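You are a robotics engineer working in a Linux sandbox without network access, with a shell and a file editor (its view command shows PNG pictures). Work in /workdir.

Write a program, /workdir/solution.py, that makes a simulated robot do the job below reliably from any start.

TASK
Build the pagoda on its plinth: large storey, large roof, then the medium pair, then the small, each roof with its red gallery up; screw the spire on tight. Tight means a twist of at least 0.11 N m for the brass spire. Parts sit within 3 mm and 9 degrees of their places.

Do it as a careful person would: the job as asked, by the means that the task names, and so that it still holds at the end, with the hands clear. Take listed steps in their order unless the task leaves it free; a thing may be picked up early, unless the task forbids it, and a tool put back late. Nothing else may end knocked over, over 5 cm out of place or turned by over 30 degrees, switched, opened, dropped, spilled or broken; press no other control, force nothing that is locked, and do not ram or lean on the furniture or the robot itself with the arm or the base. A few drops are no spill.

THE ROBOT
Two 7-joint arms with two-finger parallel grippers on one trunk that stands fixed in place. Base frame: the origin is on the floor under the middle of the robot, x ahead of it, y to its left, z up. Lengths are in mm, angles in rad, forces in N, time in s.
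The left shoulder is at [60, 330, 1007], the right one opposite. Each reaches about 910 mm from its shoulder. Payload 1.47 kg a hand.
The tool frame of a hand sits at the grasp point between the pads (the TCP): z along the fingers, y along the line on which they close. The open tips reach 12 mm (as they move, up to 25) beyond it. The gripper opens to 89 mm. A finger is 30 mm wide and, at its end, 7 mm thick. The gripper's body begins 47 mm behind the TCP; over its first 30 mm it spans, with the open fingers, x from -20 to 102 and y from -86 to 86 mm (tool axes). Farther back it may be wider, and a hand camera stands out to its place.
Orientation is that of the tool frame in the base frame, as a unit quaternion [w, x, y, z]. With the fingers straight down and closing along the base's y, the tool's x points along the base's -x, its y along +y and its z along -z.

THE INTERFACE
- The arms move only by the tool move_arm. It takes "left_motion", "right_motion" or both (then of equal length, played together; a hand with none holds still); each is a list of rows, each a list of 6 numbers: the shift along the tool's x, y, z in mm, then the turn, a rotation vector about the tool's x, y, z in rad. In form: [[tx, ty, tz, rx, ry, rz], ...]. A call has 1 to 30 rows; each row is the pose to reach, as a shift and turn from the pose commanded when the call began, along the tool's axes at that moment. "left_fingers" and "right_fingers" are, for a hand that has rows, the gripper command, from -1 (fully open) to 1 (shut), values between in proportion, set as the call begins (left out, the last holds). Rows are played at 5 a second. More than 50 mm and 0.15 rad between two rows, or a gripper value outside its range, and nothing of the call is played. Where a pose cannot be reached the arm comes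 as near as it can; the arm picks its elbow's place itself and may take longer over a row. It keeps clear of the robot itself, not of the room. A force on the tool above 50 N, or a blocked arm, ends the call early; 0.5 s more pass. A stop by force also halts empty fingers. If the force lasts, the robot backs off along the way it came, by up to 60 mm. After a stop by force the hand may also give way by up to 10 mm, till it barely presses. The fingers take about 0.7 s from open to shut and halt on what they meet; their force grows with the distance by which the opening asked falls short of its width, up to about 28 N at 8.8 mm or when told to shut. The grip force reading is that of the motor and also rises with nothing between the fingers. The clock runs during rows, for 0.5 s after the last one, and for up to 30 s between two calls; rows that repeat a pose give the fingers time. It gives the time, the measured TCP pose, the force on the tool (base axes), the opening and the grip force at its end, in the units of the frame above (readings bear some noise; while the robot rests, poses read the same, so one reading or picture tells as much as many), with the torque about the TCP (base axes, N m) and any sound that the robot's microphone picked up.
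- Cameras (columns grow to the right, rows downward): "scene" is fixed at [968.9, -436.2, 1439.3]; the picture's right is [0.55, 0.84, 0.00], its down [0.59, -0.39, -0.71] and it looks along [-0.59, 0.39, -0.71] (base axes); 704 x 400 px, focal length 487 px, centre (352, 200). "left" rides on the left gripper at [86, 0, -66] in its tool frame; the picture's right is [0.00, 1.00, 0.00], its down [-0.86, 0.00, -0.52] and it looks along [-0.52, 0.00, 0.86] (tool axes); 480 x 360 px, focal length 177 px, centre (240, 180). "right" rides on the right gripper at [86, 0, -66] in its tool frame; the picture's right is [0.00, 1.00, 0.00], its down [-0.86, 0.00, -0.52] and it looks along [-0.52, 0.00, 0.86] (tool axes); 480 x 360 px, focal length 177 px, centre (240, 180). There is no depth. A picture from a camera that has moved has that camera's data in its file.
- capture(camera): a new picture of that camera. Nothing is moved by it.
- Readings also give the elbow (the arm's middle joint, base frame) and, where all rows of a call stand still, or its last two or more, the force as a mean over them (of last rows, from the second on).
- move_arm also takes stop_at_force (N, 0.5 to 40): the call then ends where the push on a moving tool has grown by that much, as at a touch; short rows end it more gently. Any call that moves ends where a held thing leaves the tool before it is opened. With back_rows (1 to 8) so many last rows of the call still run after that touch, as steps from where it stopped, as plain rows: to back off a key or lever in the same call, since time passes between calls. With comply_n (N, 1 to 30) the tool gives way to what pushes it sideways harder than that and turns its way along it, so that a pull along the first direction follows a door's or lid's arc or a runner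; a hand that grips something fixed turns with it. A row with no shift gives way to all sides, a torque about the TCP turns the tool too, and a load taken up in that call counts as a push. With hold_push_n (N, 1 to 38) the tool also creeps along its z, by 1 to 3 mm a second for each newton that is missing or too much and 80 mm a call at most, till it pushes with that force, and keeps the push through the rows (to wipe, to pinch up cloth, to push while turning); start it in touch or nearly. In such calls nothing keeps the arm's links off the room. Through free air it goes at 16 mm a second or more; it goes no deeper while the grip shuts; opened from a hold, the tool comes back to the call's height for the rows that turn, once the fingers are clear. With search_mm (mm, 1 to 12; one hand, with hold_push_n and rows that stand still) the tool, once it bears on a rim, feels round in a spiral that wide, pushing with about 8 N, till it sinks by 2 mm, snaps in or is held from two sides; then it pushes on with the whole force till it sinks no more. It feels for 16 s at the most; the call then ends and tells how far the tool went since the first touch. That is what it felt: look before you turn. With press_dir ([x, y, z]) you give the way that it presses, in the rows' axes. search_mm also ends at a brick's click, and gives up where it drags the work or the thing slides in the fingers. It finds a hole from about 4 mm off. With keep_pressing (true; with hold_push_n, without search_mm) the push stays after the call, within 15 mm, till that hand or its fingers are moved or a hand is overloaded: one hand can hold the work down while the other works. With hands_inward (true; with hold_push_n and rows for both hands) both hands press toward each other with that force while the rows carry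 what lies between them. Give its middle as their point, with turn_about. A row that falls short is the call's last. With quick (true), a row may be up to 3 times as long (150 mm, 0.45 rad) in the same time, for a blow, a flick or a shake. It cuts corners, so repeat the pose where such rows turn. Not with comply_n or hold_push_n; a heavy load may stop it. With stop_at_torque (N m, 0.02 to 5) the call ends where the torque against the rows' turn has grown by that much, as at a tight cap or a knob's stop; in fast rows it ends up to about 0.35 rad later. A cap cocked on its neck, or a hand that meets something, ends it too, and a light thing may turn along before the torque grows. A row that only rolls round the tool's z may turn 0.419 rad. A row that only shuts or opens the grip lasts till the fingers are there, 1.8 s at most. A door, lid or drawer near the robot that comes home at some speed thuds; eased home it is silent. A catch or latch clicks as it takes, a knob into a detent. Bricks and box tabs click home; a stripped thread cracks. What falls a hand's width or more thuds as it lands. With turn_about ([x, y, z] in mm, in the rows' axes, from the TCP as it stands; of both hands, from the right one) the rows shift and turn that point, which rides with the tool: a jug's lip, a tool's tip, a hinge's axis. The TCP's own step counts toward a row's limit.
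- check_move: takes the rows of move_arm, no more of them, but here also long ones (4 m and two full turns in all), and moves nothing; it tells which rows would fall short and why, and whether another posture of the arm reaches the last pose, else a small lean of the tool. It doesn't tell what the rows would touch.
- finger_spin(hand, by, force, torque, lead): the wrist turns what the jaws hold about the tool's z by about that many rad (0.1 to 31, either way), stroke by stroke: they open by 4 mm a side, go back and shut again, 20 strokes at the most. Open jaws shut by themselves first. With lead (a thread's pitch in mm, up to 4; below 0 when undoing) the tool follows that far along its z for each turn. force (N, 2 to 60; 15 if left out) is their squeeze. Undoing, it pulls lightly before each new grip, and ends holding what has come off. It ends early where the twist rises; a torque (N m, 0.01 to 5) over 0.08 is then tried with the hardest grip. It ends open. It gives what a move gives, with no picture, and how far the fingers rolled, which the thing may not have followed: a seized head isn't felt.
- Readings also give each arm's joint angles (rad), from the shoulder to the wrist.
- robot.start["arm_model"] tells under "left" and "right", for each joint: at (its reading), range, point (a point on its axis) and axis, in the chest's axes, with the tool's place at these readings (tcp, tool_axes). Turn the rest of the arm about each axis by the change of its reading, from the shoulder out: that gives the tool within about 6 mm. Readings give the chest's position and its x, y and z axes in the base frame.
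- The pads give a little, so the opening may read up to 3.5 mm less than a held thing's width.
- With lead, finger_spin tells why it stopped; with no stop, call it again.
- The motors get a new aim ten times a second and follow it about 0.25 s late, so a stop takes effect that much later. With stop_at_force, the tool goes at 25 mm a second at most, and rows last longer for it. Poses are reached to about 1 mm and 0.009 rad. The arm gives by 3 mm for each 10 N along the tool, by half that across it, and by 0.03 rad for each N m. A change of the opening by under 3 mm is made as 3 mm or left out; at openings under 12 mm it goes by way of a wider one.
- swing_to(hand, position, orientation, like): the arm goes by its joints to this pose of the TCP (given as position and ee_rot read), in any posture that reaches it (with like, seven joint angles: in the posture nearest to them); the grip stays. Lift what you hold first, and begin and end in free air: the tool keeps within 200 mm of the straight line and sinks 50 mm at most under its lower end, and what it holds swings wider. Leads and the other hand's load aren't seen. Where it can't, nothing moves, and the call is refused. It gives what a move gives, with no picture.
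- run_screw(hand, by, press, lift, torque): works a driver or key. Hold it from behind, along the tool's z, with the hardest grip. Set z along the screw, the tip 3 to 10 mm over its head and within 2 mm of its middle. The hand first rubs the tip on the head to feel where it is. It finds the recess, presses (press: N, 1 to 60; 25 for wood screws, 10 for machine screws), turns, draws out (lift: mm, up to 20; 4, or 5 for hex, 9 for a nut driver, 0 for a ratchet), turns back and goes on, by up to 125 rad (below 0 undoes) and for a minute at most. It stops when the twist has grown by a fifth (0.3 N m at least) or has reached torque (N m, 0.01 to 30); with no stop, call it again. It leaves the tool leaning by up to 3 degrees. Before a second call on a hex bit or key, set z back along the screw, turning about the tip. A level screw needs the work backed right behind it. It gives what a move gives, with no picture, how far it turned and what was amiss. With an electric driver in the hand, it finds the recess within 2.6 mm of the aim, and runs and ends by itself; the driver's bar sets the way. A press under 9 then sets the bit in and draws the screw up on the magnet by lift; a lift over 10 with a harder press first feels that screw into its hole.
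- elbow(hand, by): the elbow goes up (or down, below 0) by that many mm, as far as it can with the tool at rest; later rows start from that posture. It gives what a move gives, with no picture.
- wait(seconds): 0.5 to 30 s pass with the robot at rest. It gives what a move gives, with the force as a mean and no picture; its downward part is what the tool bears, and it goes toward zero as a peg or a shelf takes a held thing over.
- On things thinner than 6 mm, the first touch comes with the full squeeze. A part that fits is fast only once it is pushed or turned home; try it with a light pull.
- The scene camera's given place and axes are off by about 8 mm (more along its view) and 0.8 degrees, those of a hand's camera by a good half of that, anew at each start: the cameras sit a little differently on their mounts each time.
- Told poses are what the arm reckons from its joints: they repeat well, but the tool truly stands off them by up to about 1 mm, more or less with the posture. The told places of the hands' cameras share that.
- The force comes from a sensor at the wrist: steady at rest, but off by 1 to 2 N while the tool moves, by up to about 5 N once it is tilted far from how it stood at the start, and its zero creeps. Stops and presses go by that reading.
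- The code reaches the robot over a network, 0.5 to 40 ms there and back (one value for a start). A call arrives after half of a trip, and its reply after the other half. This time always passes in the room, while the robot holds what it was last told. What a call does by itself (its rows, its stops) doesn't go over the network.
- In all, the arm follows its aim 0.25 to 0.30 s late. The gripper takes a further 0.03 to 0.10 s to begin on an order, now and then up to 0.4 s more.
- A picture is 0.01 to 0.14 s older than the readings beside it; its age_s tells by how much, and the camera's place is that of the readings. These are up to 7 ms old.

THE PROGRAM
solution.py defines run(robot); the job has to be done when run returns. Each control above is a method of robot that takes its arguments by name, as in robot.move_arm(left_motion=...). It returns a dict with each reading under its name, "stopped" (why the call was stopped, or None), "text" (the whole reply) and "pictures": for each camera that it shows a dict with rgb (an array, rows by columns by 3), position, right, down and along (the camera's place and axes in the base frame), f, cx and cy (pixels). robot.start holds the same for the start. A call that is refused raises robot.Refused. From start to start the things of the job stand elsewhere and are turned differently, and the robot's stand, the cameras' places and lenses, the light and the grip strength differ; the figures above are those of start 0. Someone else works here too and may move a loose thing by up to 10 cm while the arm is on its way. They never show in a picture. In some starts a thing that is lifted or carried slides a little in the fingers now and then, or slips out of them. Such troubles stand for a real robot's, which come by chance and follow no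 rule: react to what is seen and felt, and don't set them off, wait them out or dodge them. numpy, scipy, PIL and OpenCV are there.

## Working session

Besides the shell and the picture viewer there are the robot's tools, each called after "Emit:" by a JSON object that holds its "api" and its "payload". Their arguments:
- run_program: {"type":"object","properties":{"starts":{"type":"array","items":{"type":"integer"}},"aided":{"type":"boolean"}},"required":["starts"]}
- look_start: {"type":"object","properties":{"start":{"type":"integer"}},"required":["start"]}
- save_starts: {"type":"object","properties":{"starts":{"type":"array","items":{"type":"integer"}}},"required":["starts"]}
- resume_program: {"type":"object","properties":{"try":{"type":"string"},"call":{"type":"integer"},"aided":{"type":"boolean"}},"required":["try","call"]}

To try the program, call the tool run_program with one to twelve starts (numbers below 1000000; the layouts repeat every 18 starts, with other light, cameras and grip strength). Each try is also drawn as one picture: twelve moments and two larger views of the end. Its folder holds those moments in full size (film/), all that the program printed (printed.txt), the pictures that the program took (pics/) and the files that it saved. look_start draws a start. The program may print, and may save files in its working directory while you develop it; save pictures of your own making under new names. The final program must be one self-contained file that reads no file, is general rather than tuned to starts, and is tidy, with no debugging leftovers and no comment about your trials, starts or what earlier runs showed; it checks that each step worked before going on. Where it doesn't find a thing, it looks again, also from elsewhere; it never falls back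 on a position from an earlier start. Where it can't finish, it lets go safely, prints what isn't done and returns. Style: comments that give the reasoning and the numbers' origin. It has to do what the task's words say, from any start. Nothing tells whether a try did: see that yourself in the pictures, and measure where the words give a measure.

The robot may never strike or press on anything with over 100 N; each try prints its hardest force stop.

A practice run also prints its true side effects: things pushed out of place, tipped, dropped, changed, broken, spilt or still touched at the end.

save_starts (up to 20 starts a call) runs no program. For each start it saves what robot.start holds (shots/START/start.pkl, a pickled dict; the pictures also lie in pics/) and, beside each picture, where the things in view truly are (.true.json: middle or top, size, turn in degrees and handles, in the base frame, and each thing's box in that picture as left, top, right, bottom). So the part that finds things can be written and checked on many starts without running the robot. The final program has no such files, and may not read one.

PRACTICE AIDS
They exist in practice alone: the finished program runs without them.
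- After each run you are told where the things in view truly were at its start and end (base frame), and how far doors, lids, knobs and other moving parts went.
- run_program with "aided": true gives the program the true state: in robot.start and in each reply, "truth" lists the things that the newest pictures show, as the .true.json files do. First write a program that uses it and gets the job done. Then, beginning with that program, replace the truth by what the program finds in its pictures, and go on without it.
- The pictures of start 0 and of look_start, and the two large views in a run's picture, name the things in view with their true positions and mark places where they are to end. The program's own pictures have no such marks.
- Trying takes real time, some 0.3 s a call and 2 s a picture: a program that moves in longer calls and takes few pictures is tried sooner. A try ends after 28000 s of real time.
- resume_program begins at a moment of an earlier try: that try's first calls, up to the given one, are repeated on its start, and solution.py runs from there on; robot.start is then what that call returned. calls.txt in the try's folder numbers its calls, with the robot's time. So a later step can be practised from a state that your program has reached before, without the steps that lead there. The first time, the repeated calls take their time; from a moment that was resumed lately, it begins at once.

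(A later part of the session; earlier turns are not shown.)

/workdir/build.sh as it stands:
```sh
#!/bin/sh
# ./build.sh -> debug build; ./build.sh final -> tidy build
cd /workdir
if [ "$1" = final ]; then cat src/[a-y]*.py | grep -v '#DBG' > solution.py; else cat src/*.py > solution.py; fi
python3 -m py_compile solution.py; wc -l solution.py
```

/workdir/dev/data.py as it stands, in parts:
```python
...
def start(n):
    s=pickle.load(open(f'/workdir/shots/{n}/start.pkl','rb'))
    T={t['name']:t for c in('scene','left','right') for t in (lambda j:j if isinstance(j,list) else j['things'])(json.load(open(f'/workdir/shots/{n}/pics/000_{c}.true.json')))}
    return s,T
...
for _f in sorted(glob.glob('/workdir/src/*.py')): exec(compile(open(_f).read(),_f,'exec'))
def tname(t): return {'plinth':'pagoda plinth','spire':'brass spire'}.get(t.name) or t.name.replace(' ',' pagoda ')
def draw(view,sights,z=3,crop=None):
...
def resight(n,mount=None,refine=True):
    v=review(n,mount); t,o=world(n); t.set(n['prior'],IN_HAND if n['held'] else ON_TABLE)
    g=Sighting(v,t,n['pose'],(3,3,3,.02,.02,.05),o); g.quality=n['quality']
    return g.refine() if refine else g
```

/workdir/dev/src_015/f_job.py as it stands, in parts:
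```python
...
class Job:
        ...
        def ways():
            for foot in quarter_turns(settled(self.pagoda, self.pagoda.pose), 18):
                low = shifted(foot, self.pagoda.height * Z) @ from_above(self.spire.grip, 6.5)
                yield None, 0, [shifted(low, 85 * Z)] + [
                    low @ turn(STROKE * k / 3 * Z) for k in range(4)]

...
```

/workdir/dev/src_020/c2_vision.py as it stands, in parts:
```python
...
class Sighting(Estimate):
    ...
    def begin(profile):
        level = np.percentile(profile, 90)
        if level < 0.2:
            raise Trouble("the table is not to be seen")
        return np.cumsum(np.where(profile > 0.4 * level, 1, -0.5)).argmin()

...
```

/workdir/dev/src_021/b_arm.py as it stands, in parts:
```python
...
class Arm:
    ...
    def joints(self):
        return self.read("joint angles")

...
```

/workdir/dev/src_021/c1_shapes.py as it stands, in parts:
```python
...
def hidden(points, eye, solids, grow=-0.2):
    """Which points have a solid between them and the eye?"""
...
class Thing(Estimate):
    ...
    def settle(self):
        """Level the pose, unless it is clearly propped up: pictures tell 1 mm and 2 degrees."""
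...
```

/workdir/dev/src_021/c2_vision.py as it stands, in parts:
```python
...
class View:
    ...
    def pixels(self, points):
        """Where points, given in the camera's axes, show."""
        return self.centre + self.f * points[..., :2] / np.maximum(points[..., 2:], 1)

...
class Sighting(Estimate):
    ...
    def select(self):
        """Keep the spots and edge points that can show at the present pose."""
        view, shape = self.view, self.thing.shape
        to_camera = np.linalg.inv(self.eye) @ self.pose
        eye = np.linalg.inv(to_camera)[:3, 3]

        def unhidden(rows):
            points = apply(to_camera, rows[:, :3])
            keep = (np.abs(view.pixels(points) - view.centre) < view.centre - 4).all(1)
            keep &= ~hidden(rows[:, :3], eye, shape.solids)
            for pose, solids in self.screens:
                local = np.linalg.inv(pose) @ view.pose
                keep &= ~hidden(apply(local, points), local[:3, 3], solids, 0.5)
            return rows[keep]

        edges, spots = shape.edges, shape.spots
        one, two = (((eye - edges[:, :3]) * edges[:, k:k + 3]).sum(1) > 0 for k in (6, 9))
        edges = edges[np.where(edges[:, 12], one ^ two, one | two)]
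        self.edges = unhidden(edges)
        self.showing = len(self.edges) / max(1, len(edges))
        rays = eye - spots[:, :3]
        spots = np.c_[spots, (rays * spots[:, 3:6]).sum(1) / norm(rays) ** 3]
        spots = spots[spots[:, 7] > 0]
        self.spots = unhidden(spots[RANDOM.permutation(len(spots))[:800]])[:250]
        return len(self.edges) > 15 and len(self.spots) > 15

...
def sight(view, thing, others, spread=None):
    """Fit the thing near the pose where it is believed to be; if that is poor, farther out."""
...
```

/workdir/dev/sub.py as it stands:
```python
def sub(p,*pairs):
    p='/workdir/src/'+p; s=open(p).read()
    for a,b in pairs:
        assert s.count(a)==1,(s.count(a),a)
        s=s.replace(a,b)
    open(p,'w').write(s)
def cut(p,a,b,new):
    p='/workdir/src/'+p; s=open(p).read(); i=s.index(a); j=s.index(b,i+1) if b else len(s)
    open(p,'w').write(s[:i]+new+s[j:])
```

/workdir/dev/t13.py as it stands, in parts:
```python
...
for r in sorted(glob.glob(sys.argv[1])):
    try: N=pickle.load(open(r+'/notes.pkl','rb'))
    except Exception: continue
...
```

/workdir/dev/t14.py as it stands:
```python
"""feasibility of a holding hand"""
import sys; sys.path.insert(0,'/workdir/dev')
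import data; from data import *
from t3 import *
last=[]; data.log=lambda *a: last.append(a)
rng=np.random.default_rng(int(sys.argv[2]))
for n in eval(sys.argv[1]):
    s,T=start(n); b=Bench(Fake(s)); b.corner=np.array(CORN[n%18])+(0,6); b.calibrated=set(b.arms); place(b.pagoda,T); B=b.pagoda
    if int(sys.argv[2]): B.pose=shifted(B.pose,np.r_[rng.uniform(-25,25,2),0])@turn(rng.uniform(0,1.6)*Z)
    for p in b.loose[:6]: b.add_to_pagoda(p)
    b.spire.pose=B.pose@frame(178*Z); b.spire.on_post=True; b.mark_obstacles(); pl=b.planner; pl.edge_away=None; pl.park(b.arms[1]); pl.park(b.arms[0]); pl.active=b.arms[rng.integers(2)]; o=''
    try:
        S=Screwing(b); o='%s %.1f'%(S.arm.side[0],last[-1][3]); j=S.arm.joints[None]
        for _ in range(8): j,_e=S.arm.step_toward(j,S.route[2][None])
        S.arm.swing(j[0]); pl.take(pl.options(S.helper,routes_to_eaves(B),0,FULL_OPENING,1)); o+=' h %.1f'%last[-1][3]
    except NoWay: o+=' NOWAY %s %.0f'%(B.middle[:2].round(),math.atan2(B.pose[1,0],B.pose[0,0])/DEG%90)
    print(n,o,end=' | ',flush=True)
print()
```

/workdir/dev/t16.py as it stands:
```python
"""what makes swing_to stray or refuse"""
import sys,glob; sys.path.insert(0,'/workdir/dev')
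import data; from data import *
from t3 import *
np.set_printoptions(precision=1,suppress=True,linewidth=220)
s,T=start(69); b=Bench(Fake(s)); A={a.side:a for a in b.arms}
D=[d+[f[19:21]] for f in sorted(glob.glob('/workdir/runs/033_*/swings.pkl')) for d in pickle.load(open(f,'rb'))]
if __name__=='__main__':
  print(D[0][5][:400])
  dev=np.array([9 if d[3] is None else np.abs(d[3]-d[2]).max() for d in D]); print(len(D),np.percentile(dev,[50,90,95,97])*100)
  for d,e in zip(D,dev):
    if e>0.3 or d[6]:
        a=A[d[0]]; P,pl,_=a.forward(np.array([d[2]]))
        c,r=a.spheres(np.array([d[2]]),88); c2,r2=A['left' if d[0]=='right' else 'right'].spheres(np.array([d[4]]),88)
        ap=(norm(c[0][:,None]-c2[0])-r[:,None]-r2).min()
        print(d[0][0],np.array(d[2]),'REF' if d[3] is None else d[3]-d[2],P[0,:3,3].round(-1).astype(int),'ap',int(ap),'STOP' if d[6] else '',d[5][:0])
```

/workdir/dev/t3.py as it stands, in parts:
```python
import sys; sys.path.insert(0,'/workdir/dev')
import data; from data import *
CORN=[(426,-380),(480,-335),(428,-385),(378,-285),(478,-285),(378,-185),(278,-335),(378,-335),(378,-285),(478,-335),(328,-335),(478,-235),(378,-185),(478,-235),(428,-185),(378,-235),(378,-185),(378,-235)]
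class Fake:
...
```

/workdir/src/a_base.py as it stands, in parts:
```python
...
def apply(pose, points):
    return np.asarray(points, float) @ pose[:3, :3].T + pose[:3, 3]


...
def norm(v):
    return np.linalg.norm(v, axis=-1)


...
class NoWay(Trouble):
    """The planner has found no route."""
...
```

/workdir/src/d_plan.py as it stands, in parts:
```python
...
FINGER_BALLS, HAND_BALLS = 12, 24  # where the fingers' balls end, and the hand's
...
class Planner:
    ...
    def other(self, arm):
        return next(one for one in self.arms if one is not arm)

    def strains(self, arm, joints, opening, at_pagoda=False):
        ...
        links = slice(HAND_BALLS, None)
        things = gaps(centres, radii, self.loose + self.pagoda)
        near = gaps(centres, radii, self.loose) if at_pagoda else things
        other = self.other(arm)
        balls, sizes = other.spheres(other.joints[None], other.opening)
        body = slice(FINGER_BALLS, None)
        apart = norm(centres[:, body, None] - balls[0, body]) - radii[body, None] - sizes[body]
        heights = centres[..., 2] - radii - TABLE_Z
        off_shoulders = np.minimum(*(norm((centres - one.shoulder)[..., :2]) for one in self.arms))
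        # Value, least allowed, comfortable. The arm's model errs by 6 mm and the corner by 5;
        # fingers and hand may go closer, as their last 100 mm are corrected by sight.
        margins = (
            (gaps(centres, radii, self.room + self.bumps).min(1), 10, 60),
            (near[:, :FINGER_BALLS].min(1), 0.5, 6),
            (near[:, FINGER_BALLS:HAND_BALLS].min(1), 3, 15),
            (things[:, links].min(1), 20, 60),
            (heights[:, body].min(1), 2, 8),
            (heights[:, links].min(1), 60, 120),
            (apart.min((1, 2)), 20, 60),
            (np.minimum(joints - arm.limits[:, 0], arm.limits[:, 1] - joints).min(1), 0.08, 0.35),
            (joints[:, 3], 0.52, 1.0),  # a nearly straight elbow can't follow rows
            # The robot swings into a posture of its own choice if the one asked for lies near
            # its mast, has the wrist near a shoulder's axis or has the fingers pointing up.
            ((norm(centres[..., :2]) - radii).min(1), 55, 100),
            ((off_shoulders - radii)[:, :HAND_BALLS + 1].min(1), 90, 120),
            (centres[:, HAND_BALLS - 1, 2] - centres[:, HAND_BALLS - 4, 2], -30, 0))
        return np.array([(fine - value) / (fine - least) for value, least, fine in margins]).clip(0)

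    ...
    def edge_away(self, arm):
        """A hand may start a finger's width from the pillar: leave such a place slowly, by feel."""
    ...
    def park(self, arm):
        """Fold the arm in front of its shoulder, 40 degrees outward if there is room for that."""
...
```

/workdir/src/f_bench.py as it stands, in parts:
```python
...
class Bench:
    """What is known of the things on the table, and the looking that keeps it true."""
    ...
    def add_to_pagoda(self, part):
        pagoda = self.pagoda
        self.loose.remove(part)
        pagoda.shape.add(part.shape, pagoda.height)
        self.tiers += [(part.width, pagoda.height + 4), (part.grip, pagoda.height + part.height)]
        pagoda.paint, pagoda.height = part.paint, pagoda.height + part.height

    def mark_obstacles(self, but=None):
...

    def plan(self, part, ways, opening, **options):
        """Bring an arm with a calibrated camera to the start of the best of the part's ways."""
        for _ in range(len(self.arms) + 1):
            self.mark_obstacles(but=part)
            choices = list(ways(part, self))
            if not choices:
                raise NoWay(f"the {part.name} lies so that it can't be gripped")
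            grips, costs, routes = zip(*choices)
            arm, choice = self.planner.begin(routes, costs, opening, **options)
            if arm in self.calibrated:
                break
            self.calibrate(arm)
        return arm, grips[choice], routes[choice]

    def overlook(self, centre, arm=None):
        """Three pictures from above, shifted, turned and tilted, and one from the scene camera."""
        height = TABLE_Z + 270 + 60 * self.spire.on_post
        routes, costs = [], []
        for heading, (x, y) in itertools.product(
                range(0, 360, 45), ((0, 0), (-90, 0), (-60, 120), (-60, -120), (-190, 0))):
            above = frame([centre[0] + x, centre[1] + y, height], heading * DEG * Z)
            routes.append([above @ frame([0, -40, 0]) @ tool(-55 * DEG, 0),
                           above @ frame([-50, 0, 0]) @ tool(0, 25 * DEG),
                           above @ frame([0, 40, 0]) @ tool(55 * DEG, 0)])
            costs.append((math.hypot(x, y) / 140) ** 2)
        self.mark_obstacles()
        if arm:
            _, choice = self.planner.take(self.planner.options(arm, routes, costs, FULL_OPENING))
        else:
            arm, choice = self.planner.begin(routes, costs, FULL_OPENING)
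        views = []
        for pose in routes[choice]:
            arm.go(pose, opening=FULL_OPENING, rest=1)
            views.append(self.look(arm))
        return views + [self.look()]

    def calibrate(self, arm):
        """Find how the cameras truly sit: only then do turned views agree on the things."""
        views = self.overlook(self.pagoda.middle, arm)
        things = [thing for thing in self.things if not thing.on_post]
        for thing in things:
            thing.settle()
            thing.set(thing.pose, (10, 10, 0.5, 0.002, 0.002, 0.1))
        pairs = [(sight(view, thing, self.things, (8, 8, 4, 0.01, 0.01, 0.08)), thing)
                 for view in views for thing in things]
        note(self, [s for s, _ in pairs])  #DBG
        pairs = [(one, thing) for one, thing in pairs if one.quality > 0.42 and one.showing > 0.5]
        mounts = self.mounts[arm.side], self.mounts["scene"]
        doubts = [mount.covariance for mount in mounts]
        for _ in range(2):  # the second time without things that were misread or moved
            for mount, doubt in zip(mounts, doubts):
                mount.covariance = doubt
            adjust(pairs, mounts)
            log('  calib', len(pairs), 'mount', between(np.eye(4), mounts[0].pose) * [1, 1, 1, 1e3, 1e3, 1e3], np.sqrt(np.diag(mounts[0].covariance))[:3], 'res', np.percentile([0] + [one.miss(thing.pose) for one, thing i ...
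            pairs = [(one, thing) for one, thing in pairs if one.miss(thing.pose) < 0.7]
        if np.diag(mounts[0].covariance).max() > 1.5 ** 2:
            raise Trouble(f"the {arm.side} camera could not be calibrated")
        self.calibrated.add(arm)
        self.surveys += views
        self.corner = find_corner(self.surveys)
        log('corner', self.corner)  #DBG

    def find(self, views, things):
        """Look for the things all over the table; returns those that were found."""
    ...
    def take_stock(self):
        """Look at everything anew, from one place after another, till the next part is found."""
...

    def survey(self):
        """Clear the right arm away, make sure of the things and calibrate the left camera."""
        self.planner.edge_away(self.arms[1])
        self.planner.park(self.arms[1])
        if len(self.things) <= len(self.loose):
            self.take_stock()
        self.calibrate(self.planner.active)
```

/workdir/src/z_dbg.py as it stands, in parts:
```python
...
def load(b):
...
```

```bash
cd /workdir && cat dev/data.py && python3 - <<'E'
import sys; sys.path.insert(0,'dev')
from sub import *
sub('c2_vision.py',
("""        def unhidden(rows):
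            points = apply(to_camera, rows[:, :3])
            keep = (np.abs(view.pixels(points) - view.centre) < view.centre - 4).all(1)
            keep &= ~hidden(rows[:, :3], eye, shape.solids)
""","""        def unhidden(rows):
            \"\"\"Those that show, and their share of those that the thing itself doesn't hide.\"\"\"
            rows = rows[~hidden(rows[:, :3], eye, shape.solids)]
            points = apply(to_camera, rows[:, :3])
            keep = (np.abs(view.pixels(points) - view.centre) < view.centre - 4).all(1)
"""),
("            return rows[keep]\n","            return rows[keep], keep.sum() / max(1, len(keep))\n"),
("""        edges = edges[np.where(edges[:, 12], one ^ two, one | two)]
        self.edges = unhidden(edges)
        self.showing = len(self.edges) / max(1, len(edges))
""","""        self.edges, self.showing = unhidden(edges[np.where(edges[:, 12], one ^ two, one | two)])
"""),
("[:800]])[:250]","[:800]])[0][:250]"))
cut('f_bench.py',"    def plan(","    def overlook(",'''    def plan(self, part, ways, opening, **options):
        """Bring an arm to the start of the best of the part's ways."""
        self.mark_obstacles(but=part)
        choices = list(ways(part, self))
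        if not choices:
            raise NoWay(f"the {part.name} lies so that it can't be gripped")
        grips, costs, routes = zip(*choices)
        arm, choice = self.planner.begin(routes, costs, opening, **options)
        return arm, grips[choice], routes[choice]

''')
cut('f_bench.py',"    def survey(",None,'''    def survey(self):
        """Make sure of the things, and calibrate both hands' cameras while all of them lie apart."""
        planner = self.planner
        planner.edge_away(self.arms[1])
        for arm in self.arms:
            if arm not in self.calibrated:
                planner.park(planner.other(arm))
                planner.active = arm
                if self.pagoda.pose is None:
                    self.take_stock()
                self.calibrate(arm)
                if any(part.pose is None for part in self.loose):
                    self.take_stock()


''')
E
cat > dev/t18.py <<'E'
"""find the built pagoda anew in overlook views"""
import sys; sys.path.insert(0,'/workdir/dev')
import data; from data import *
from t3 import *
data.log=lambda *a: print(*a)
r=sys.argv[1]; n=int(r.split('start')[1]); N=pickle.load(open(r+'/notes.pkl','rb'))
for grp in N:
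    if len(grp)==4 and grp[0]['name']=='plinth':
        s,T=start(n); b=Bench(Fake(s)); b.corner=np.array(CORN[n%18])
        while b.pagoda.height<grp[0]['height']: b.add_to_pagoda(b.loose[0])
        V=[resight(g,refine=False).view for g in grp]; print(grp[0]['call'],b.pagoda.height,grp[0]['truth']['pagoda plinth']['centre'],end=''); b.find(V,[b.pagoda])
E
for r in 71 54 65 69; do OMP_NUM_THREADS=1 python3 dev/t18.py runs/030_start$r; done
```

```text
import pickle,json,numpy as np
def start(n):
    s=pickle.load(open(f'/workdir/shots/{n}/start.pkl','rb'))
    T={t['name']:t for c in('scene','left','right') for t in (lambda j:j if isinstance(j,list) else j['things'])(json.load(open(f'/workdir/shots/{n}/pics/000_{c}.true.json')))}
    return s,T
import glob,time,cv2,sys
from mont import mont
np.set_printoptions(precision=2,suppress=True,linewidth=200)
for _f in sorted(glob.glob('/workdir/src/*.py')): exec(compile(open(_f).read(),_f,'exec'))
def tname(t): return {'plinth':'pagoda plinth','spire':'brass spire'}.get(t.name) or t.name.replace(' ',' pagoda ')
def draw(view,sights,z=3,crop=None):
    im=cv2.resize(view.rgb.astype(np.uint8),None,fx=z,fy=z,interpolation=cv2.INTER_CUBIC); al=[]
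    for s in sights:
        px=s.project(s.pose[None],s.edges)[0][0]; al.append(px)
        for u in px: cv2.circle(im,tuple(np.round((u+.5)*z-.5).astype(int).tolist()),1,(0,255,0),-1)
        if len(px): cv2.putText(im,'%s %.2f'%(s.thing.name[:9],s.quality),tuple((px.min(0)*z).astype(int).tolist()),0,.5,(0,255,255),1)
    if crop:
        c=np.concatenate(al+[view.centre[None]*1.0] if not sum(map(len,al)) else al); c=((c.min(0)+c.max(0))/2*z).astype(int); c=np.clip(c-crop//2,0,np.array(im.shape[1::-1])-crop); im=im[c[1]:c[1]+crop,c[0]:c[0]+crop]
    return im
class FA:
    def __init__(s,st,h):
        q=st[h+'_ee_rot']; s.pose=frame(st[h+'_position'],Rotation.from_quat(q[1:]+q[:1]).as_rotvec()); s.opening=st[h+'_width']
def mkview(S,mounts): return View(S,mounts[S['cam']],FA(S['st'],S['cam']) if S['cam']!='scene' else None)
def place(t,T):
    q=T[tname(t)]; t.pose=turn((q['yaw']-90)*DEG*Z)@t.rests[0]; t.pose[:2,3]+=q['centre'][:2]-t.middle[:2]; t.set(t.pose,(5,5,.7,.004,.004,.1)); t.holder=None
def review(n,mount=None):
    r=n['view']; t=r['told']
    v=View(dict(rgb=r['rgb'],f=r['f'],cx=r['centre'][0]+.5,cy=r['centre'][1]+.5,position=t[:3,3],right=t[:3,0],down=t[:3,1],along=t[:3,2]),mount or Estimate(n['mount'],MOUNT_DOUBT))
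    v.hand,v.cover=r['hand'],r['cover']; return v
_W={}
def world(n):
    h=n['height']
    if h not in _W:
        th=make_things()
        for t in th[1:7]:
            if th[0].height<h: th[0].shape.add(t.shape,th[0].height); th[0].height+=t.height
        _W[h]=th
    import copy
    D={t.name:copy.copy(t) for t in _W[h]}; o=[]
    for name,p,held in n['others']: D[name].pose=p; D[name].holder=held or None; o.append(D[name])
    return D[n['name']],o
def resight(n,mount=None,refine=True):
    v=review(n,mount); t,o=world(n); t.set(n['prior'],IN_HAND if n['held'] else ON_TABLE)
    g=Sighting(v,t,n['pose'],(3,3,3,.02,.02,.05),o); g.quality=n['quality']
    return g.refine() if refine else g
33 22 [580.0, 23.0, 853.0]170 153 [603.0, -128.0, 853.0]78 77 [640.0, 62.0, 853.0]88 77 [535.0, 64.0, 853.0]Traceback (most recent call last):
  File "/workdir/dev/t18.py", line 11, in <module>
    V=[resight(g,refine=False).view for g in grp]; print(grp[0]['call'],b.pagoda.height,grp[0]['truth']['pagoda plinth']['centre'],end=''); b.find(V,[b.pagoda])
                                                                                                                                            ~~~~~~^^^^^^^^^^^^^^
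  File "/workdir/src/f_bench.py", line 165, in find
    note(self, list(found.values()))  #DBG
    ~~~~^^^^^^^^^^^^^^^^^^^^^^^^^^^^
  File "/workdir/src/z_dbg.py", line 80, in note
    v.rec = dict(rgb=v.rgb.astype(np.uint8), f=v.f, centre=v.centre, told=v.told, hand=v.hand, cover=v.cover, cam=[k for k, m in job.mounts.items() if m is v.mount][0])
                                                                                                                  ~~~~~~~~~~~~~~~~~~~~~~~~~~~~~~~~~~~~~~~~~~~~~~~~~~^^^
IndexError: list index out of range
Traceback (most recent call last):
  File "/workdir/dev/t18.py", line 11, in <module>
    V=[resight(g,refine=False).view for g in grp]; print(grp[0]['call'],b.pagoda.height,grp[0]['truth']['pagoda plinth']['centre'],end=''); b.find(V,[b.pagoda])
                                                                                                                                            ~~~~~~^^^^^^^^^^^^^^
  File "/workdir/src/f_bench.py", line 165, in find
    note(self, list(found.values()))  #DBG
    ~~~~^^^^^^^^^^^^^^^^^^^^^^^^^^^^
  File "/workdir/src/z_dbg.py", line 80, in note
    v.rec = dict(rgb=v.rgb.astype(np.uint8), f=v.f, centre=v.centre, told=v.told, hand=v.hand, cover=v.cover, cam=[k for k, m in job.mounts.items() if m is v.mount][0])
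                                                                                                                  ~~~~~~~~~~~~~~~~~~~~~~~~~~~~~~~~~~~~~~~~~~~~~~~~~~^^^
IndexError: list index out of range
Traceback (most recent call last):
  File "/workdir/dev/t18.py", line 11, in <module>
    V=[resight(g,refine=False).view for g in grp]; print(grp[0]['call'],b.pagoda.height,grp[0]['truth']['pagoda plinth']['centre'],end=''); b.find(V,[b.pagoda])
                                                                                                                                            ~~~~~~^^^^^^^^^^^^^^
  File "/workdir/src/f_bench.py", line 165, in find
    note(self, list(found.values()))  #DBG
    ~~~~^^^^^^^^^^^^^^^^^^^^^^^^^^^^
  File "/workdir/src/z_dbg.py", line 80, in note
    v.rec = dict(rgb=v.rgb.astype(np.uint8), f=v.f, centre=v.centre, told=v.told, hand=v.hand, cover=v.cover, cam=[k for k, m in job.mounts.items() if m is v.mount][0])
                                                                                                                  ~~~~~~~~~~~~~~~~~~~~~~~~~~~~~~~~~~~~~~~~~~~~~~~~~~^^^
IndexError: list index out of range
Traceback (most recent call last):
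  File "/workdir/dev/t18.py", line 11, in <module>
    V=[resight(g,refine=False).view for g in grp]; print(grp[0]['call'],b.pagoda.height,grp[0]['truth']['pagoda plinth']['centre'],end=''); b.find(V,[b.pagoda])
                                                                                                                                            ~~~~~~^^^^^^^^^^^^^^
  File "/workdir/src/f_bench.py", line 165, in find
    note(self, list(found.values()))  #DBG
    ~~~~^^^^^^^^^^^^^^^^^^^^^^^^^^^^
  File "/workdir/src/z_dbg.py", line 80, in note
    v.rec = dict(rgb=v.rgb.astype(np.uint8), f=v.f, centre=v.centre, told=v.told, hand=v.hand, cover=v.cover, cam=[k for k, m in job.mounts.items() if m is v.mount][0])
                                                                                                                  ~~~~~~~~~~~~~~~~~~~~~~~~~~~~~~~~~~~~~~~~~~~~~~~~~~^^^
IndexError: list index out of range
```

```bash
cd /workdir && python3 - <<'E'
import sys; sys.path.insert(0,'dev')
from sub import *
sub('f_bench.py',
("""                if self.pagoda.pose is None:
                    self.take_stock()
                self.calibrate(arm)
                if any(part.pose is None for part in self.loose):
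                    self.take_stock()
""","""                if len(self.things) <= len(self.loose):
                    self.take_stock()
                self.calibrate(arm)
"""),
("""        things = [thing for thing in self.things if not thing.on_post]
        for thing in things:
            thing.settle()
""","""        things = self.things
        for thing in things:
            thing.settle()
"""),
("sight(view, thing, self.things, (8, 8, 4","sight(view, thing, things, (8, 8, 4"))
E
sed -i 's/^data.log=lambda \*a: print(\*a)/data.log=lambda *a: print(*a); data.note=lambda *a: None/' dev/t18.py; for r in 71 54 65 69 61; do OMP_NUM_THREADS=1 python3 dev/t18.py runs/030_start$r; done
```

```text
33 22 [580.0, 23.0, 853.0]  find plinth [1.16 0.05](array([579.,  23.]), np.float64(1.0))
214 176 [579.0, 23.0, 853.0]  find plinth [0.93](array([580.,  16.]), np.float64(1.0))
224 176 [579.0, 23.0, 853.0]  find plinth [0.97](array([580.,  15.]), np.float64(1.0))
234 176 [579.0, 23.0, 853.0]  find plinth [0.87](array([577.,  31.]), np.float64(1.0))
242 176 [579.0, 23.0, 853.0]  find plinth [1.06](array([580.,  16.]), np.float64(1.0))
254 176 [579.0, 23.0, 853.0]  find plinth [0.89](array([580.,  22.]), np.float64(1.0))
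170 153 [603.0, -128.0, 853.0]  find plinth [1.38](array([ 603., -128.]), np.float64(1.0))
78 77 [640.0, 62.0, 853.0]  find plinth [1.59](array([640.,  62.]), np.float64(1.0))
260 176 [640.0, 62.0, 853.0]  find plinth [0.98](array([640.,  61.]), np.float64(1.0))
287 176 [640.0, 62.0, 853.0]  find plinth [1.03](array([640.,  61.]), np.float64(1.0))
88 77 [535.0, 64.0, 853.0]  find plinth [1.91](array([536.,  63.]), np.float64(1.0))
227 176 [574.0, -101.0, 853.0]  find plinth [0.77](array([ 573., -101.]), np.float64(1.0))
```

```bash
cd /workdir; ./build.sh && cat dev/e10.py >> solution.py
```

```text
2020 solution.py
```

Emit:
{"api": "run_program", "payload": {"starts": [69,61,42,64,67,5], "aided": true}}

```text
start 69: the program ran to its end; ended at 527 s after 667 calls; force stops 0; side effects: none; picture: runs/034_start69/film.png
truly, at the start (base frame, mm): pagoda plinth middle [535.0, 64.0, 853.0], turned -96.0 degrees; large pagoda storey middle [563.0, -168.0, 776.0], turned 51.0 degrees; large pagoda roof middle [561.0, 227.0, 772.0], turned -58.0 degrees; medium pagoda storey middle [436.0, -36.0, 774.0], turned 10.0 degrees; medium pagoda roof middle [530.0, -50.0, 772.0], turned -96.0 degrees; small pagoda storey middle [452.0, -190.0, 772.0], turned 175.0 degrees; small pagoda roof middle [425.0, 137.0, 772.0], turned -178.0 degrees; brass spire middle [403.0, 363.0, 769.0], turned 128.0 degrees; fabric mist bottle middle [610.0, -454.0, 1191.0], turned -100.0 degrees; new paperback middle [708.0, 142.0, 782.0], turned -97.0 degrees; paperback book middle [705.0, 140.0, 768.0], turned -84.0 degrees; recipe card middle [695.0, 310.0, 761.0], turned -86.0 degrees; cassette middle [690.0, -160.0, 764.0], turned -82.0 degrees
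truly, at the end (base frame, mm): pagoda plinth middle [535.0, 64.0, 853.0], turned -96.0 degrees; large pagoda storey middle [563.0, -168.0, 776.0], turned 51.0 degrees; large pagoda roof middle [561.0, 227.0, 772.0], turned -58.0 degrees; medium pagoda storey middle [436.0, -36.0, 774.0], turned 10.0 degrees; medium pagoda roof middle [530.0, -50.0, 772.0], turned -96.0 degrees; small pagoda storey middle [452.0, -190.0, 772.0], turned 175.0 degrees; small pagoda roof middle [425.0, 137.0, 772.0], turned -178.0 degrees; brass spire middle [403.0, 363.0, 769.0], turned 128.0 degrees; cassette middle [695.0, -30.0, 764.0], turned -100.0 degrees; new paperback middle [708.0, 142.0, 782.0], turned -97.0 degrees; paperback book middle [705.0, 140.0, 768.0], turned -84.0 degrees; cassette middle [690.0, -160.0, 764.0], turned -82.0 degrees; disc player play key middle [825.0, -15.0, 801.0], slid to -0.0 (shut 0.0, open 2.0); cassette middle [780.0, -155.0, 764.0], turned -95.0 degrees; right bench drawer middle [589.0, 135.0, 645.0], slid to 0.0 (shut 0.0, open 320.0); fabric mist bottle middle [610.0, -454.0, 1191.0], turned -100.0 degrees
truly, parts that move: right bench drawer slides from 0 (shut) to 320 (open) mm: 0 at the start, 0 to 0 on the way, 0 at the end; disc player play key slides from 0 (shut) to 2 (open) mm: -0 at the start, -0 to -0 on the way, -0 at the end; eject key slides from 0 (shut) to 8 (open) mm: -0 at the start, -0 to -0 on the way, -0 at the end; disc player open catch slides from 0 (shut) to 6 (open) mm: -0 at the start, -0 to -0 on the way, -0 at the end; cassette tray slides from 0 (shut) to 86 (open) mm: 0.3 at the start, 0.3 to 0.3 on the way, 0.3 at the end
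332 3 2

start 61: the program ran to its end; ended at 542 s after 666 calls; force stops 0; side effects: none; picture: runs/034_start61/film.png
truly, at the start (base frame, mm): pagoda plinth middle [574.0, -100.0, 853.0], turned -72.0 degrees; large pagoda storey middle [439.0, -145.0, 776.0], turned 83.0 degrees; large pagoda roof middle [539.0, 225.0, 772.0], turned 29.0 degrees; medium pagoda storey middle [597.0, 108.0, 774.0], turned 59.0 degrees; medium pagoda roof middle [571.0, -272.0, 772.0], turned 17.0 degrees; small pagoda storey middle [461.0, -224.0, 772.0], turned 129.0 degrees; small pagoda roof middle [450.0, 0.0, 772.0], turned -85.0 degrees; brass spire middle [525.0, 72.0, 769.0], turned 174.0 degrees; cassette middle [690.0, -260.0, 764.0], turned -82.0 degrees; eject key middle [721.0, -484.0, 905.0], slid to -0.0 (shut 0.0, open 8.0); cassette middle [695.0, -130.0, 764.0], turned -100.0 degrees
truly, at the end (base frame, mm): pagoda plinth middle [574.0, -100.0, 853.0], turned -72.0 degrees; large pagoda storey middle [439.0, -145.0, 776.0], turned 83.0 degrees; large pagoda roof middle [539.0, 225.0, 772.0], turned 29.0 degrees; medium pagoda storey middle [597.0, 108.0, 774.0], turned 59.0 degrees; medium pagoda roof middle [571.0, -272.0, 772.0], turned 17.0 degrees; small pagoda storey middle [461.0, -224.0, 772.0], turned 129.0 degrees; small pagoda roof middle [450.0, 0.0, 772.0], turned -85.0 degrees; brass spire middle [525.0, 72.0, 769.0], turned 174.0 degrees; new paperback middle [708.0, 42.0, 782.0], turned -97.0 degrees; paperback book middle [705.0, 40.0, 768.0], turned -84.0 degrees; cassette middle [695.0, -130.0, 764.0], turned -100.0 degrees; cassette middle [690.0, -260.0, 764.0], turned -82.0 degrees; right bench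 drawer middle [589.0, 35.0, 645.0], slid to 0.0 (shut 0.0, open 320.0); disc player open catch middle [850.0, -120.0, 807.0], slid to -0.0 (shut 0.0, open 6.0); recipe card middle [695.0, 210.0, 761.0], turned -86.0 degrees; rubber stamp middle [850.0, 110.0, 799.0], turned -90.0 degrees
truly, parts that move: eject key slides from 0 (shut) to 8 (open) mm: -0 at the start, -0 to -0 on the way, -0 at the end; right bench drawer slides from 0 (shut) to 320 (open) mm: 0 at the start, 0 to 0 on the way, 0 at the end; disc player open catch slides from 0 (shut) to 6 (open) mm: -0 at the start, -0 to -0 on the way, -0 at the end; radio play key slides from 0 (shut) to 2 (open) mm: -0 at the start, -0 to -0 on the way, -0 at the end; radio tuning dial turns from 0 (shut) to 280 (open) degrees: 0 at the start, 0 to 0 on the way, 0 at the end; left bench drawer slides from 0 (shut) to 320 (open) mm: 0 at the start, 0 to 0 on the way, 0 at the end; disc player lid turns from 0 (shut) to 100 (open) degrees: 0.1 at the start, 0.1 to 0.1 on the way, 0.1 at the end; radio power key slides from 0 (shut) to 2 (open) mm: -0 at the start, -0 to -0 on the way, -0 at the end
331 0 1

start 42: the program ran to its end; ended at 555 s after 670 calls; force stops 0; side effects: none; picture: runs/034_start42/film.png
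truly, at the start (base frame, mm): pagoda plinth middle [470.0, -55.0, 853.0], turned -90.0 degrees; large pagoda storey middle [428.0, -153.0, 776.0], turned 1.0 degrees; large pagoda roof middle [467.0, 96.0, 772.0], turned -106.0 degrees; medium pagoda storey middle [350.0, 144.0, 774.0], turned -72.0 degrees; medium pagoda roof middle [481.0, -259.0, 772.0], turned -61.0 degrees; small pagoda storey middle [340.0, 50.0, 772.0], turned -86.0 degrees; small pagoda roof middle [343.0, -83.0, 772.0], turned 7.0 degrees; brass spire middle [290.0, 179.0, 768.0], turned -106.0 degrees; new paperback middle [608.0, 42.0, 782.0], turned -97.0 degrees; recipe card middle [595.0, 210.0, 761.0], turned -86.0 degrees; paperback book middle [605.0, 40.0, 768.0], turned -84.0 degrees; cassette middle [590.0, -260.0, 764.0], turned -82.0 degrees; eject key middle [622.0, -484.0, 905.0], slid to -0.0 (shut 0.0, open 8.0); cassette middle [595.0, -130.0, 764.0], turned -100.0 degrees; recipe card middle [695.0, 225.0, 761.0], turned -93.0 degrees; rubber stamp middle [750.0, 110.0, 799.0], turned -90.0 degrees
truly, at the end (base frame, mm): pagoda plinth middle [470.0, -55.0, 853.0], turned -90.0 degrees; large pagoda storey middle [428.0, -153.0, 776.0], turned 1.0 degrees; large pagoda roof middle [467.0, 96.0, 772.0], turned -106.0 degrees; medium pagoda storey middle [350.0, 144.0, 774.0], turned -72.0 degrees; medium pagoda roof middle [481.0, -259.0, 772.0], turned -61.0 degrees; small pagoda storey middle [340.0, 50.0, 772.0], turned -86.0 degrees; small pagoda roof middle [343.0, -83.0, 772.0], turned 7.0 degrees; brass spire middle [290.0, 179.0, 768.0], turned -106.0 degrees
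truly, parts that move: eject key slides from 0 (shut) to 8 (open) mm: -0 at the start, -0 to -0 on the way, -0 at the end; right bench drawer slides from 0 (shut) to 320 (open) mm: 0 at the start, 0 to 0 on the way, 0 at the end; disc player open catch slides from 0 (shut) to 6 (open) mm: -0 at the start, -0 to -0 on the way, -0 at the end; cassette tray slides from 0 (shut) to 86 (open) mm: 0.3 at the start, 0.3 to 0.3 on the way, 0.3 at the end; disc player lid turns from 0 (shut) to 100 (open) degrees: 0.1 at the start, 0.1 to 0.1 on the way, 0.1 at the end
333 1 0

start 64: the program ran to its end; ended at 576 s after 668 calls; force stops 0; side effects: none; picture: runs/034_start64/film.png
truly, at the start (base frame, mm): pagoda plinth middle [510.0, -49.0, 853.0], turned -82.0 degrees; large pagoda storey middle [370.0, -120.0, 776.0], turned -95.0 degrees; large pagoda roof middle [512.0, 73.0, 772.0], turned -94.0 degrees; medium pagoda storey middle [400.0, 118.0, 774.0], turned -58.0 degrees; medium pagoda roof middle [414.0, -227.0, 772.0], turned -179.0 degrees; small pagoda storey middle [544.0, -248.0, 772.0], turned 57.0 degrees; small pagoda roof middle [396.0, -22.0, 772.0], turned 108.0 degrees; brass spire middle [507.0, 175.0, 769.0], turned 112.0 degrees; cassette middle [640.0, -260.0, 764.0], turned -82.0 degrees; cassette middle [645.0, -130.0, 764.0], turned -100.0 degrees; fabric mist bottle middle [560.0, -554.0, 1191.0], turned -100.0 degrees; eject key middle [671.0, -484.0, 905.0], slid to -0.0 (shut 0.0, open 8.0); new paperback middle [658.0, 42.0, 782.0], turned -97.0 degrees; paperback book middle [655.0, 40.0, 768.0], turned -84.0 degrees; cassette middle [730.0, -255.0, 764.0], turned -95.0 degrees; recipe card middle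 [645.0, 210.0, 761.0], turned -86.0 degrees
truly, at the end (base frame, mm): pagoda plinth middle [510.0, -49.0, 853.0], turned -82.0 degrees; large pagoda storey middle [370.0, -120.0, 776.0], turned -95.0 degrees; large pagoda roof middle [512.0, 73.0, 772.0], turned -94.0 degrees; medium pagoda storey middle [400.0, 118.0, 774.0], turned -58.0 degrees; medium pagoda roof middle [414.0, -227.0, 772.0], turned -179.0 degrees; small pagoda storey middle [544.0, -248.0, 772.0], turned 57.0 degrees; small pagoda roof middle [396.0, -22.0, 772.0], turned 108.0 degrees; brass spire middle [507.0, 175.0, 769.0], turned 112.0 degrees; fabric mist bottle middle [560.0, -554.0, 1191.0], turned -100.0 degrees
truly, parts that move: eject key slides from 0 (shut) to 8 (open) mm: -0 at the start, -0 to -0 on the way, -0 at the end; cassette tray slides from 0 (shut) to 86 (open) mm: 0.3 at the start, 0.3 to 0.3 on the way, 0.3 at the end; right bench drawer slides from 0 (shut) to 320 (open) mm: 0 at the start, 0 to 0 on the way, 0 at the end; disc player play key slides from 0 (shut) to 2 (open) mm: -0 at the start, -0 to -0 on the way, -0 at the end; disc player open catch slides from 0 (shut) to 6 (open) mm: -0 at the start, -0 to -0 on the way, -0 at the end
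332 0 0

start 67: the program ran to its end; ended at 531 s after 663 calls; force stops 0; side effects: none; picture: runs/034_start67/film.png
truly, at the start (base frame, mm): pagoda plinth middle [683.0, 66.0, 853.0], turned -180.0 degrees; large pagoda storey middle [576.0, -37.0, 776.0], turned 89.0 degrees; large pagoda roof middle [571.0, 192.0, 772.0], turned 15.0 degrees; medium pagoda storey middle [690.0, 258.0, 774.0], turned 15.0 degrees; medium pagoda roof middle [585.0, -135.0, 772.0], turned -126.0 degrees; small pagoda storey middle [686.0, -36.0, 772.0], turned 160.0 degrees; small pagoda roof middle [566.0, 57.0, 772.0], turned 163.0 degrees; brass spire middle [571.0, 307.0, 769.0], turned 148.0 degrees
truly, at the end (base frame, mm): pagoda plinth middle [683.0, 66.0, 853.0], turned -180.0 degrees; large pagoda storey middle [576.0, -37.0, 776.0], turned 89.0 degrees; large pagoda roof middle [571.0, 192.0, 772.0], turned 15.0 degrees; medium pagoda storey middle [690.0, 258.0, 774.0], turned 15.0 degrees; medium pagoda roof middle [585.0, -135.0, 772.0], turned -126.0 degrees; small pagoda storey middle [686.0, -36.0, 772.0], turned 160.0 degrees; small pagoda roof middle [566.0, 57.0, 772.0], turned 163.0 degrees; brass spire middle [571.0, 307.0, 769.0], turned 148.0 degrees; new paperback middle [808.0, 142.0, 782.0], turned -97.0 degrees; paperback book middle [805.0, 140.0, 768.0], turned -84.0 degrees; cassette middle [795.0, -30.0, 764.0], turned -100.0 degrees; right bench drawer middle [689.0, 135.0, 645.0], slid to 0.0 (shut 0.0, open 320.0); recipe card middle [795.0, 310.0, 761.0], turned -86.0 degrees; cassette middle [790.0, -160.0, 764.0], turned -82.0 degrees; rubber stamp middle [950.0, 210.0, 799.0], turned -90.0 degrees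; recipe card middle [895.0, 325.0, 761.0], turned -93.0 degrees
truly, parts that move: cassette tray slides from 0 (shut) to 86 (open) mm: 0.3 at the start, 0.3 to 0.3 on the way, 0.3 at the end; disc player open catch slides from 0 (shut) to 6 (open) mm: -0 at the start, -0 to -0 on the way, -0 at the end; right bench drawer slides from 0 (shut) to 320 (open) mm: 0 at the start, 0 to 0 on the way, 0 at the end; left bench drawer slides from 0 (shut) to 320 (open) mm: 0 at the start, 0 to 0 on the way, 0 at the end
330 0 0

start 5: the program ran to its end; ended at 558 s after 667 calls; force stops 0; side effects: none; picture: runs/034_start5/film.png
truly, at the start (base frame, mm): pagoda plinth middle [578.0, 150.0, 853.0], turned 2.0 degrees; large pagoda storey middle [556.0, 42.0, 776.0], turned -41.0 degrees; large pagoda roof middle [453.0, 185.0, 772.0], turned -169.0 degrees; medium pagoda storey middle [592.0, 275.0, 774.0], turned -158.0 degrees; medium pagoda roof middle [576.0, -76.0, 772.0], turned -179.0 degrees; small pagoda storey middle [462.0, 87.0, 772.0], turned -2.0 degrees; small pagoda roof middle [544.0, 374.0, 772.0], turned 174.0 degrees; brass spire middle [391.0, 309.0, 769.0], turned -155.0 degrees; new paperback middle [708.0, 192.0, 782.0], turned -97.0 degrees
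truly, at the end (base frame, mm): pagoda plinth middle [578.0, 150.0, 853.0], turned 2.0 degrees; large pagoda storey middle [556.0, 42.0, 776.0], turned -41.0 degrees; large pagoda roof middle [453.0, 185.0, 772.0], turned -169.0 degrees; medium pagoda storey middle [592.0, 275.0, 774.0], turned -158.0 degrees; medium pagoda roof middle [576.0, -76.0, 772.0], turned -179.0 degrees; small pagoda storey middle [462.0, 87.0, 772.0], turned -2.0 degrees; small pagoda roof middle [544.0, 374.0, 772.0], turned 174.0 degrees; brass spire middle [391.0, 309.0, 769.0], turned -155.0 degrees
truly, parts that move: right bench drawer slides from 0 (shut) to 320 (open) mm: 0 at the start, 0 to 0 on the way, 0 at the end; disc player play key slides from 0 (shut) to 2 (open) mm: -0 at the start, -0 to -0 on the way, -0 at the end; disc player skip key slides from 0 (shut) to 2 (open) mm: -0 at the start, -0 to -0 on the way, -0 at the end; radio volume dial turns from 0 (shut) to 270 (open) degrees: 0 at the start, 0 to 0 on the way, 0 at the end; eject key slides from 0 (shut) to 8 (open) mm: -0 at the start, -0 to -0 on the way, -0 at the end; radio rewind key slides from 0 (shut) to 2 (open) mm: -0 at the start, -0 to -0 on the way, -0 at the end; disc player open catch slides from 0 (shut) to 6 (open) mm: -0 at the start, -0 to -0 on the way, -0 at the end; radio play key slides from 0 (shut) to 2 (open) mm: -0 at the start, -0 to -0 on the way, -0 at the end
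332 1 0
```

```bash
cd /workdir && sed -i 's/033_/034_/' dev/t16.py && python3 dev/t16.py; grep -h "stroke\|tighten" runs/030_start58/log.txt | tail -14 | cut -c1-260
```

```text
every row is in reach
1990 [ 2.   7.2  9.9 12.2]
r [ 0.2 -0.5  1.1  3.  -1.9  1.  -0.2] REF [350 -80 940] ap 249  
r [ 1.1  0.9  0.3  1.3 -1.7  1.8 -0.9] REF [470 200 940] ap 60  
r [ 0.6 -0.   0.3  2.8 -2.1  1.3 -0.3] [-0.3  0.   0.3 -0.   0.   0.  -0. ] [ 450 -100  940] ap 71  
r [ 1.3 -1.1 -0.8  1.6 -0.2  2.3  0.4] [-0.4  0.3 -0.1  0.   0.2 -0.1 -0.4] [ 280 -430 1210] ap 557  
r [ 1.1  0.9  0.4  1.4 -1.6  2.  -0.8] REF [430 140 940] ap 159  
r [ 1.5 -0.  -0.7  2.8 -2.9  1.2 -0.1] [-0.3  0.   0.3  0.   0.  -0.   0. ] [430   0 940] ap 348  
l [-1.8  0.5  1.8  2.9  2.2  0.9 -0. ] REF [450 160 940] ap 599  
r [ 1.2  0.8  0.3  1.6 -1.5  1.9 -0.8] REF [430 130 940] ap 67  
274  476   stroke 1.51 [1.09 1.26 0.2  0.02] False
278  483   stroke 3.08 [ 3.99  0.8  -0.38  0.02] False
284  493   stroke 1.51 [ 0.94  1.08 -0.1   0.02] False
288  500   stroke 3.08 [ 2.04  0.54  0.1  -0.02] False
294  509   stroke 1.51 [0.97 1.17 0.01 0.  ] False
298  516   stroke 3.08 [ 1.04 -0.73  0.1  -0.01] False
304  526   stroke 1.51 [ 2.45  1.57  0.   -0.03] False
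308  533   stroke 3.08 [ 0.82 -0.76  0.2  -0.01] False
314  543   stroke 1.51 [ 0.82  1.01  0.   -0.02] False
318  550   stroke 3.08 [ 3.62  1.21 -1.18  0.05] False
324  559   stroke 1.51 [0.13 1.84 0.   0.07] False
328  568   stroke 3.07 [ 1.23 -0.05 -0.1   0.12] False
335  577   stroke 0.71 [-0.93  0.92 -0.1   0.04] True
342  583   tighten 25.6 [0.   0.31 0.27] 
```

```bash
cd /workdir && python3 - <<'E'
import sys; sys.path.insert(0,'dev')
from sub import *
sub('d_plan.py',
("""        off_shoulders = np.minimum(*(norm((centres - one.shoulder)[..., :2]) for one in self.arms))
""","""        off_mast, off_own, off_other = (norm((centres - axis)[..., :2]) - radii
                                        for axis in (0, arm.shoulder, other.shoulder))
"""),
("""            # The robot swings into a posture of its own choice if the one asked for lies near
            # its mast, has the wrist near a shoulder's axis or has the fingers pointing up.
            ((norm(centres[..., :2]) - radii).min(1), 55, 100),
            ((off_shoulders - radii)[:, :HAND_BALLS + 1].min(1), 90, 120),
""","""            # The robot refuses a swing, or picks a posture of its own, if the one asked for lies
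            # near its mast or a shoulder's axis, folds the elbow fully or points the fingers up.
            (off_mast.min(1), 55, 100),
            (off_own[:, :HAND_BALLS + 1].min(1), 90, 120),
            (off_other.min(1), 125, 160),
            (-joints[:, 3], -2.8, -2.6),
"""))
E
./build.sh; (OMP_NUM_THREADS=1 python3 dev/t14.py "range(18)" 0 & OMP_NUM_THREADS=1 python3 dev/t14.py "range(54,72)" 0 > /tmp/o2; wait; cat /tmp/o2); rm -rf dev/src_034; cp -r src dev/src_034
```

```text
2023 solution.py
0 r 0.9 h 0.2 | 1 r 3.7 h 0.5 | 2 r 0.9 h 0.2 | 3 l 0.9 h 1.6 | 4 r 3.4 h 0.5 | 5 l 0.9 h 0.4 | 6 r 0.9 h 0.3 | 7 r 1.0 h 0.4 | 8 r 0.9 h 0.3 | 9 r 2.2 h 1.9 | 10 r 0.9 h 0.3 | 11 l 0.9 h 1.6 | 12 l 0.9 h 1.6 | 13 l 1.8 h 1.6 | 14 l 0.9 h 0.4 | 15 l 0.9 h 1.6 | 16 l 0.9 h 1.6 | 17 r 0.9 h 0.3 | 
54 r 0.9 h 0.2 | 55 r 3.9 h 0.5 | 56 r 0.9 h 0.2 | 57 l 0.9 h 1.6 | 58 r 3.4 h 0.5 | 59 l 0.9 h 1.6 | 60 r 0.9 h 0.3 | 61 r 1.0 h 0.4 | 62 r 0.9 h 0.2 | 63 r 1.9 h 1.9 | 64 r 0.9 h 0.3 | 65 l 0.9 h 1.6 | 66 l 0.9 h 0.2 | 67 l 1.8 h 1.6 | 68 l 0.9 h 0.2 | 69 l 0.9 h 1.6 | 70 l 0.9 h 2.4 | 71 r 0.9 h 0.3 | 
```

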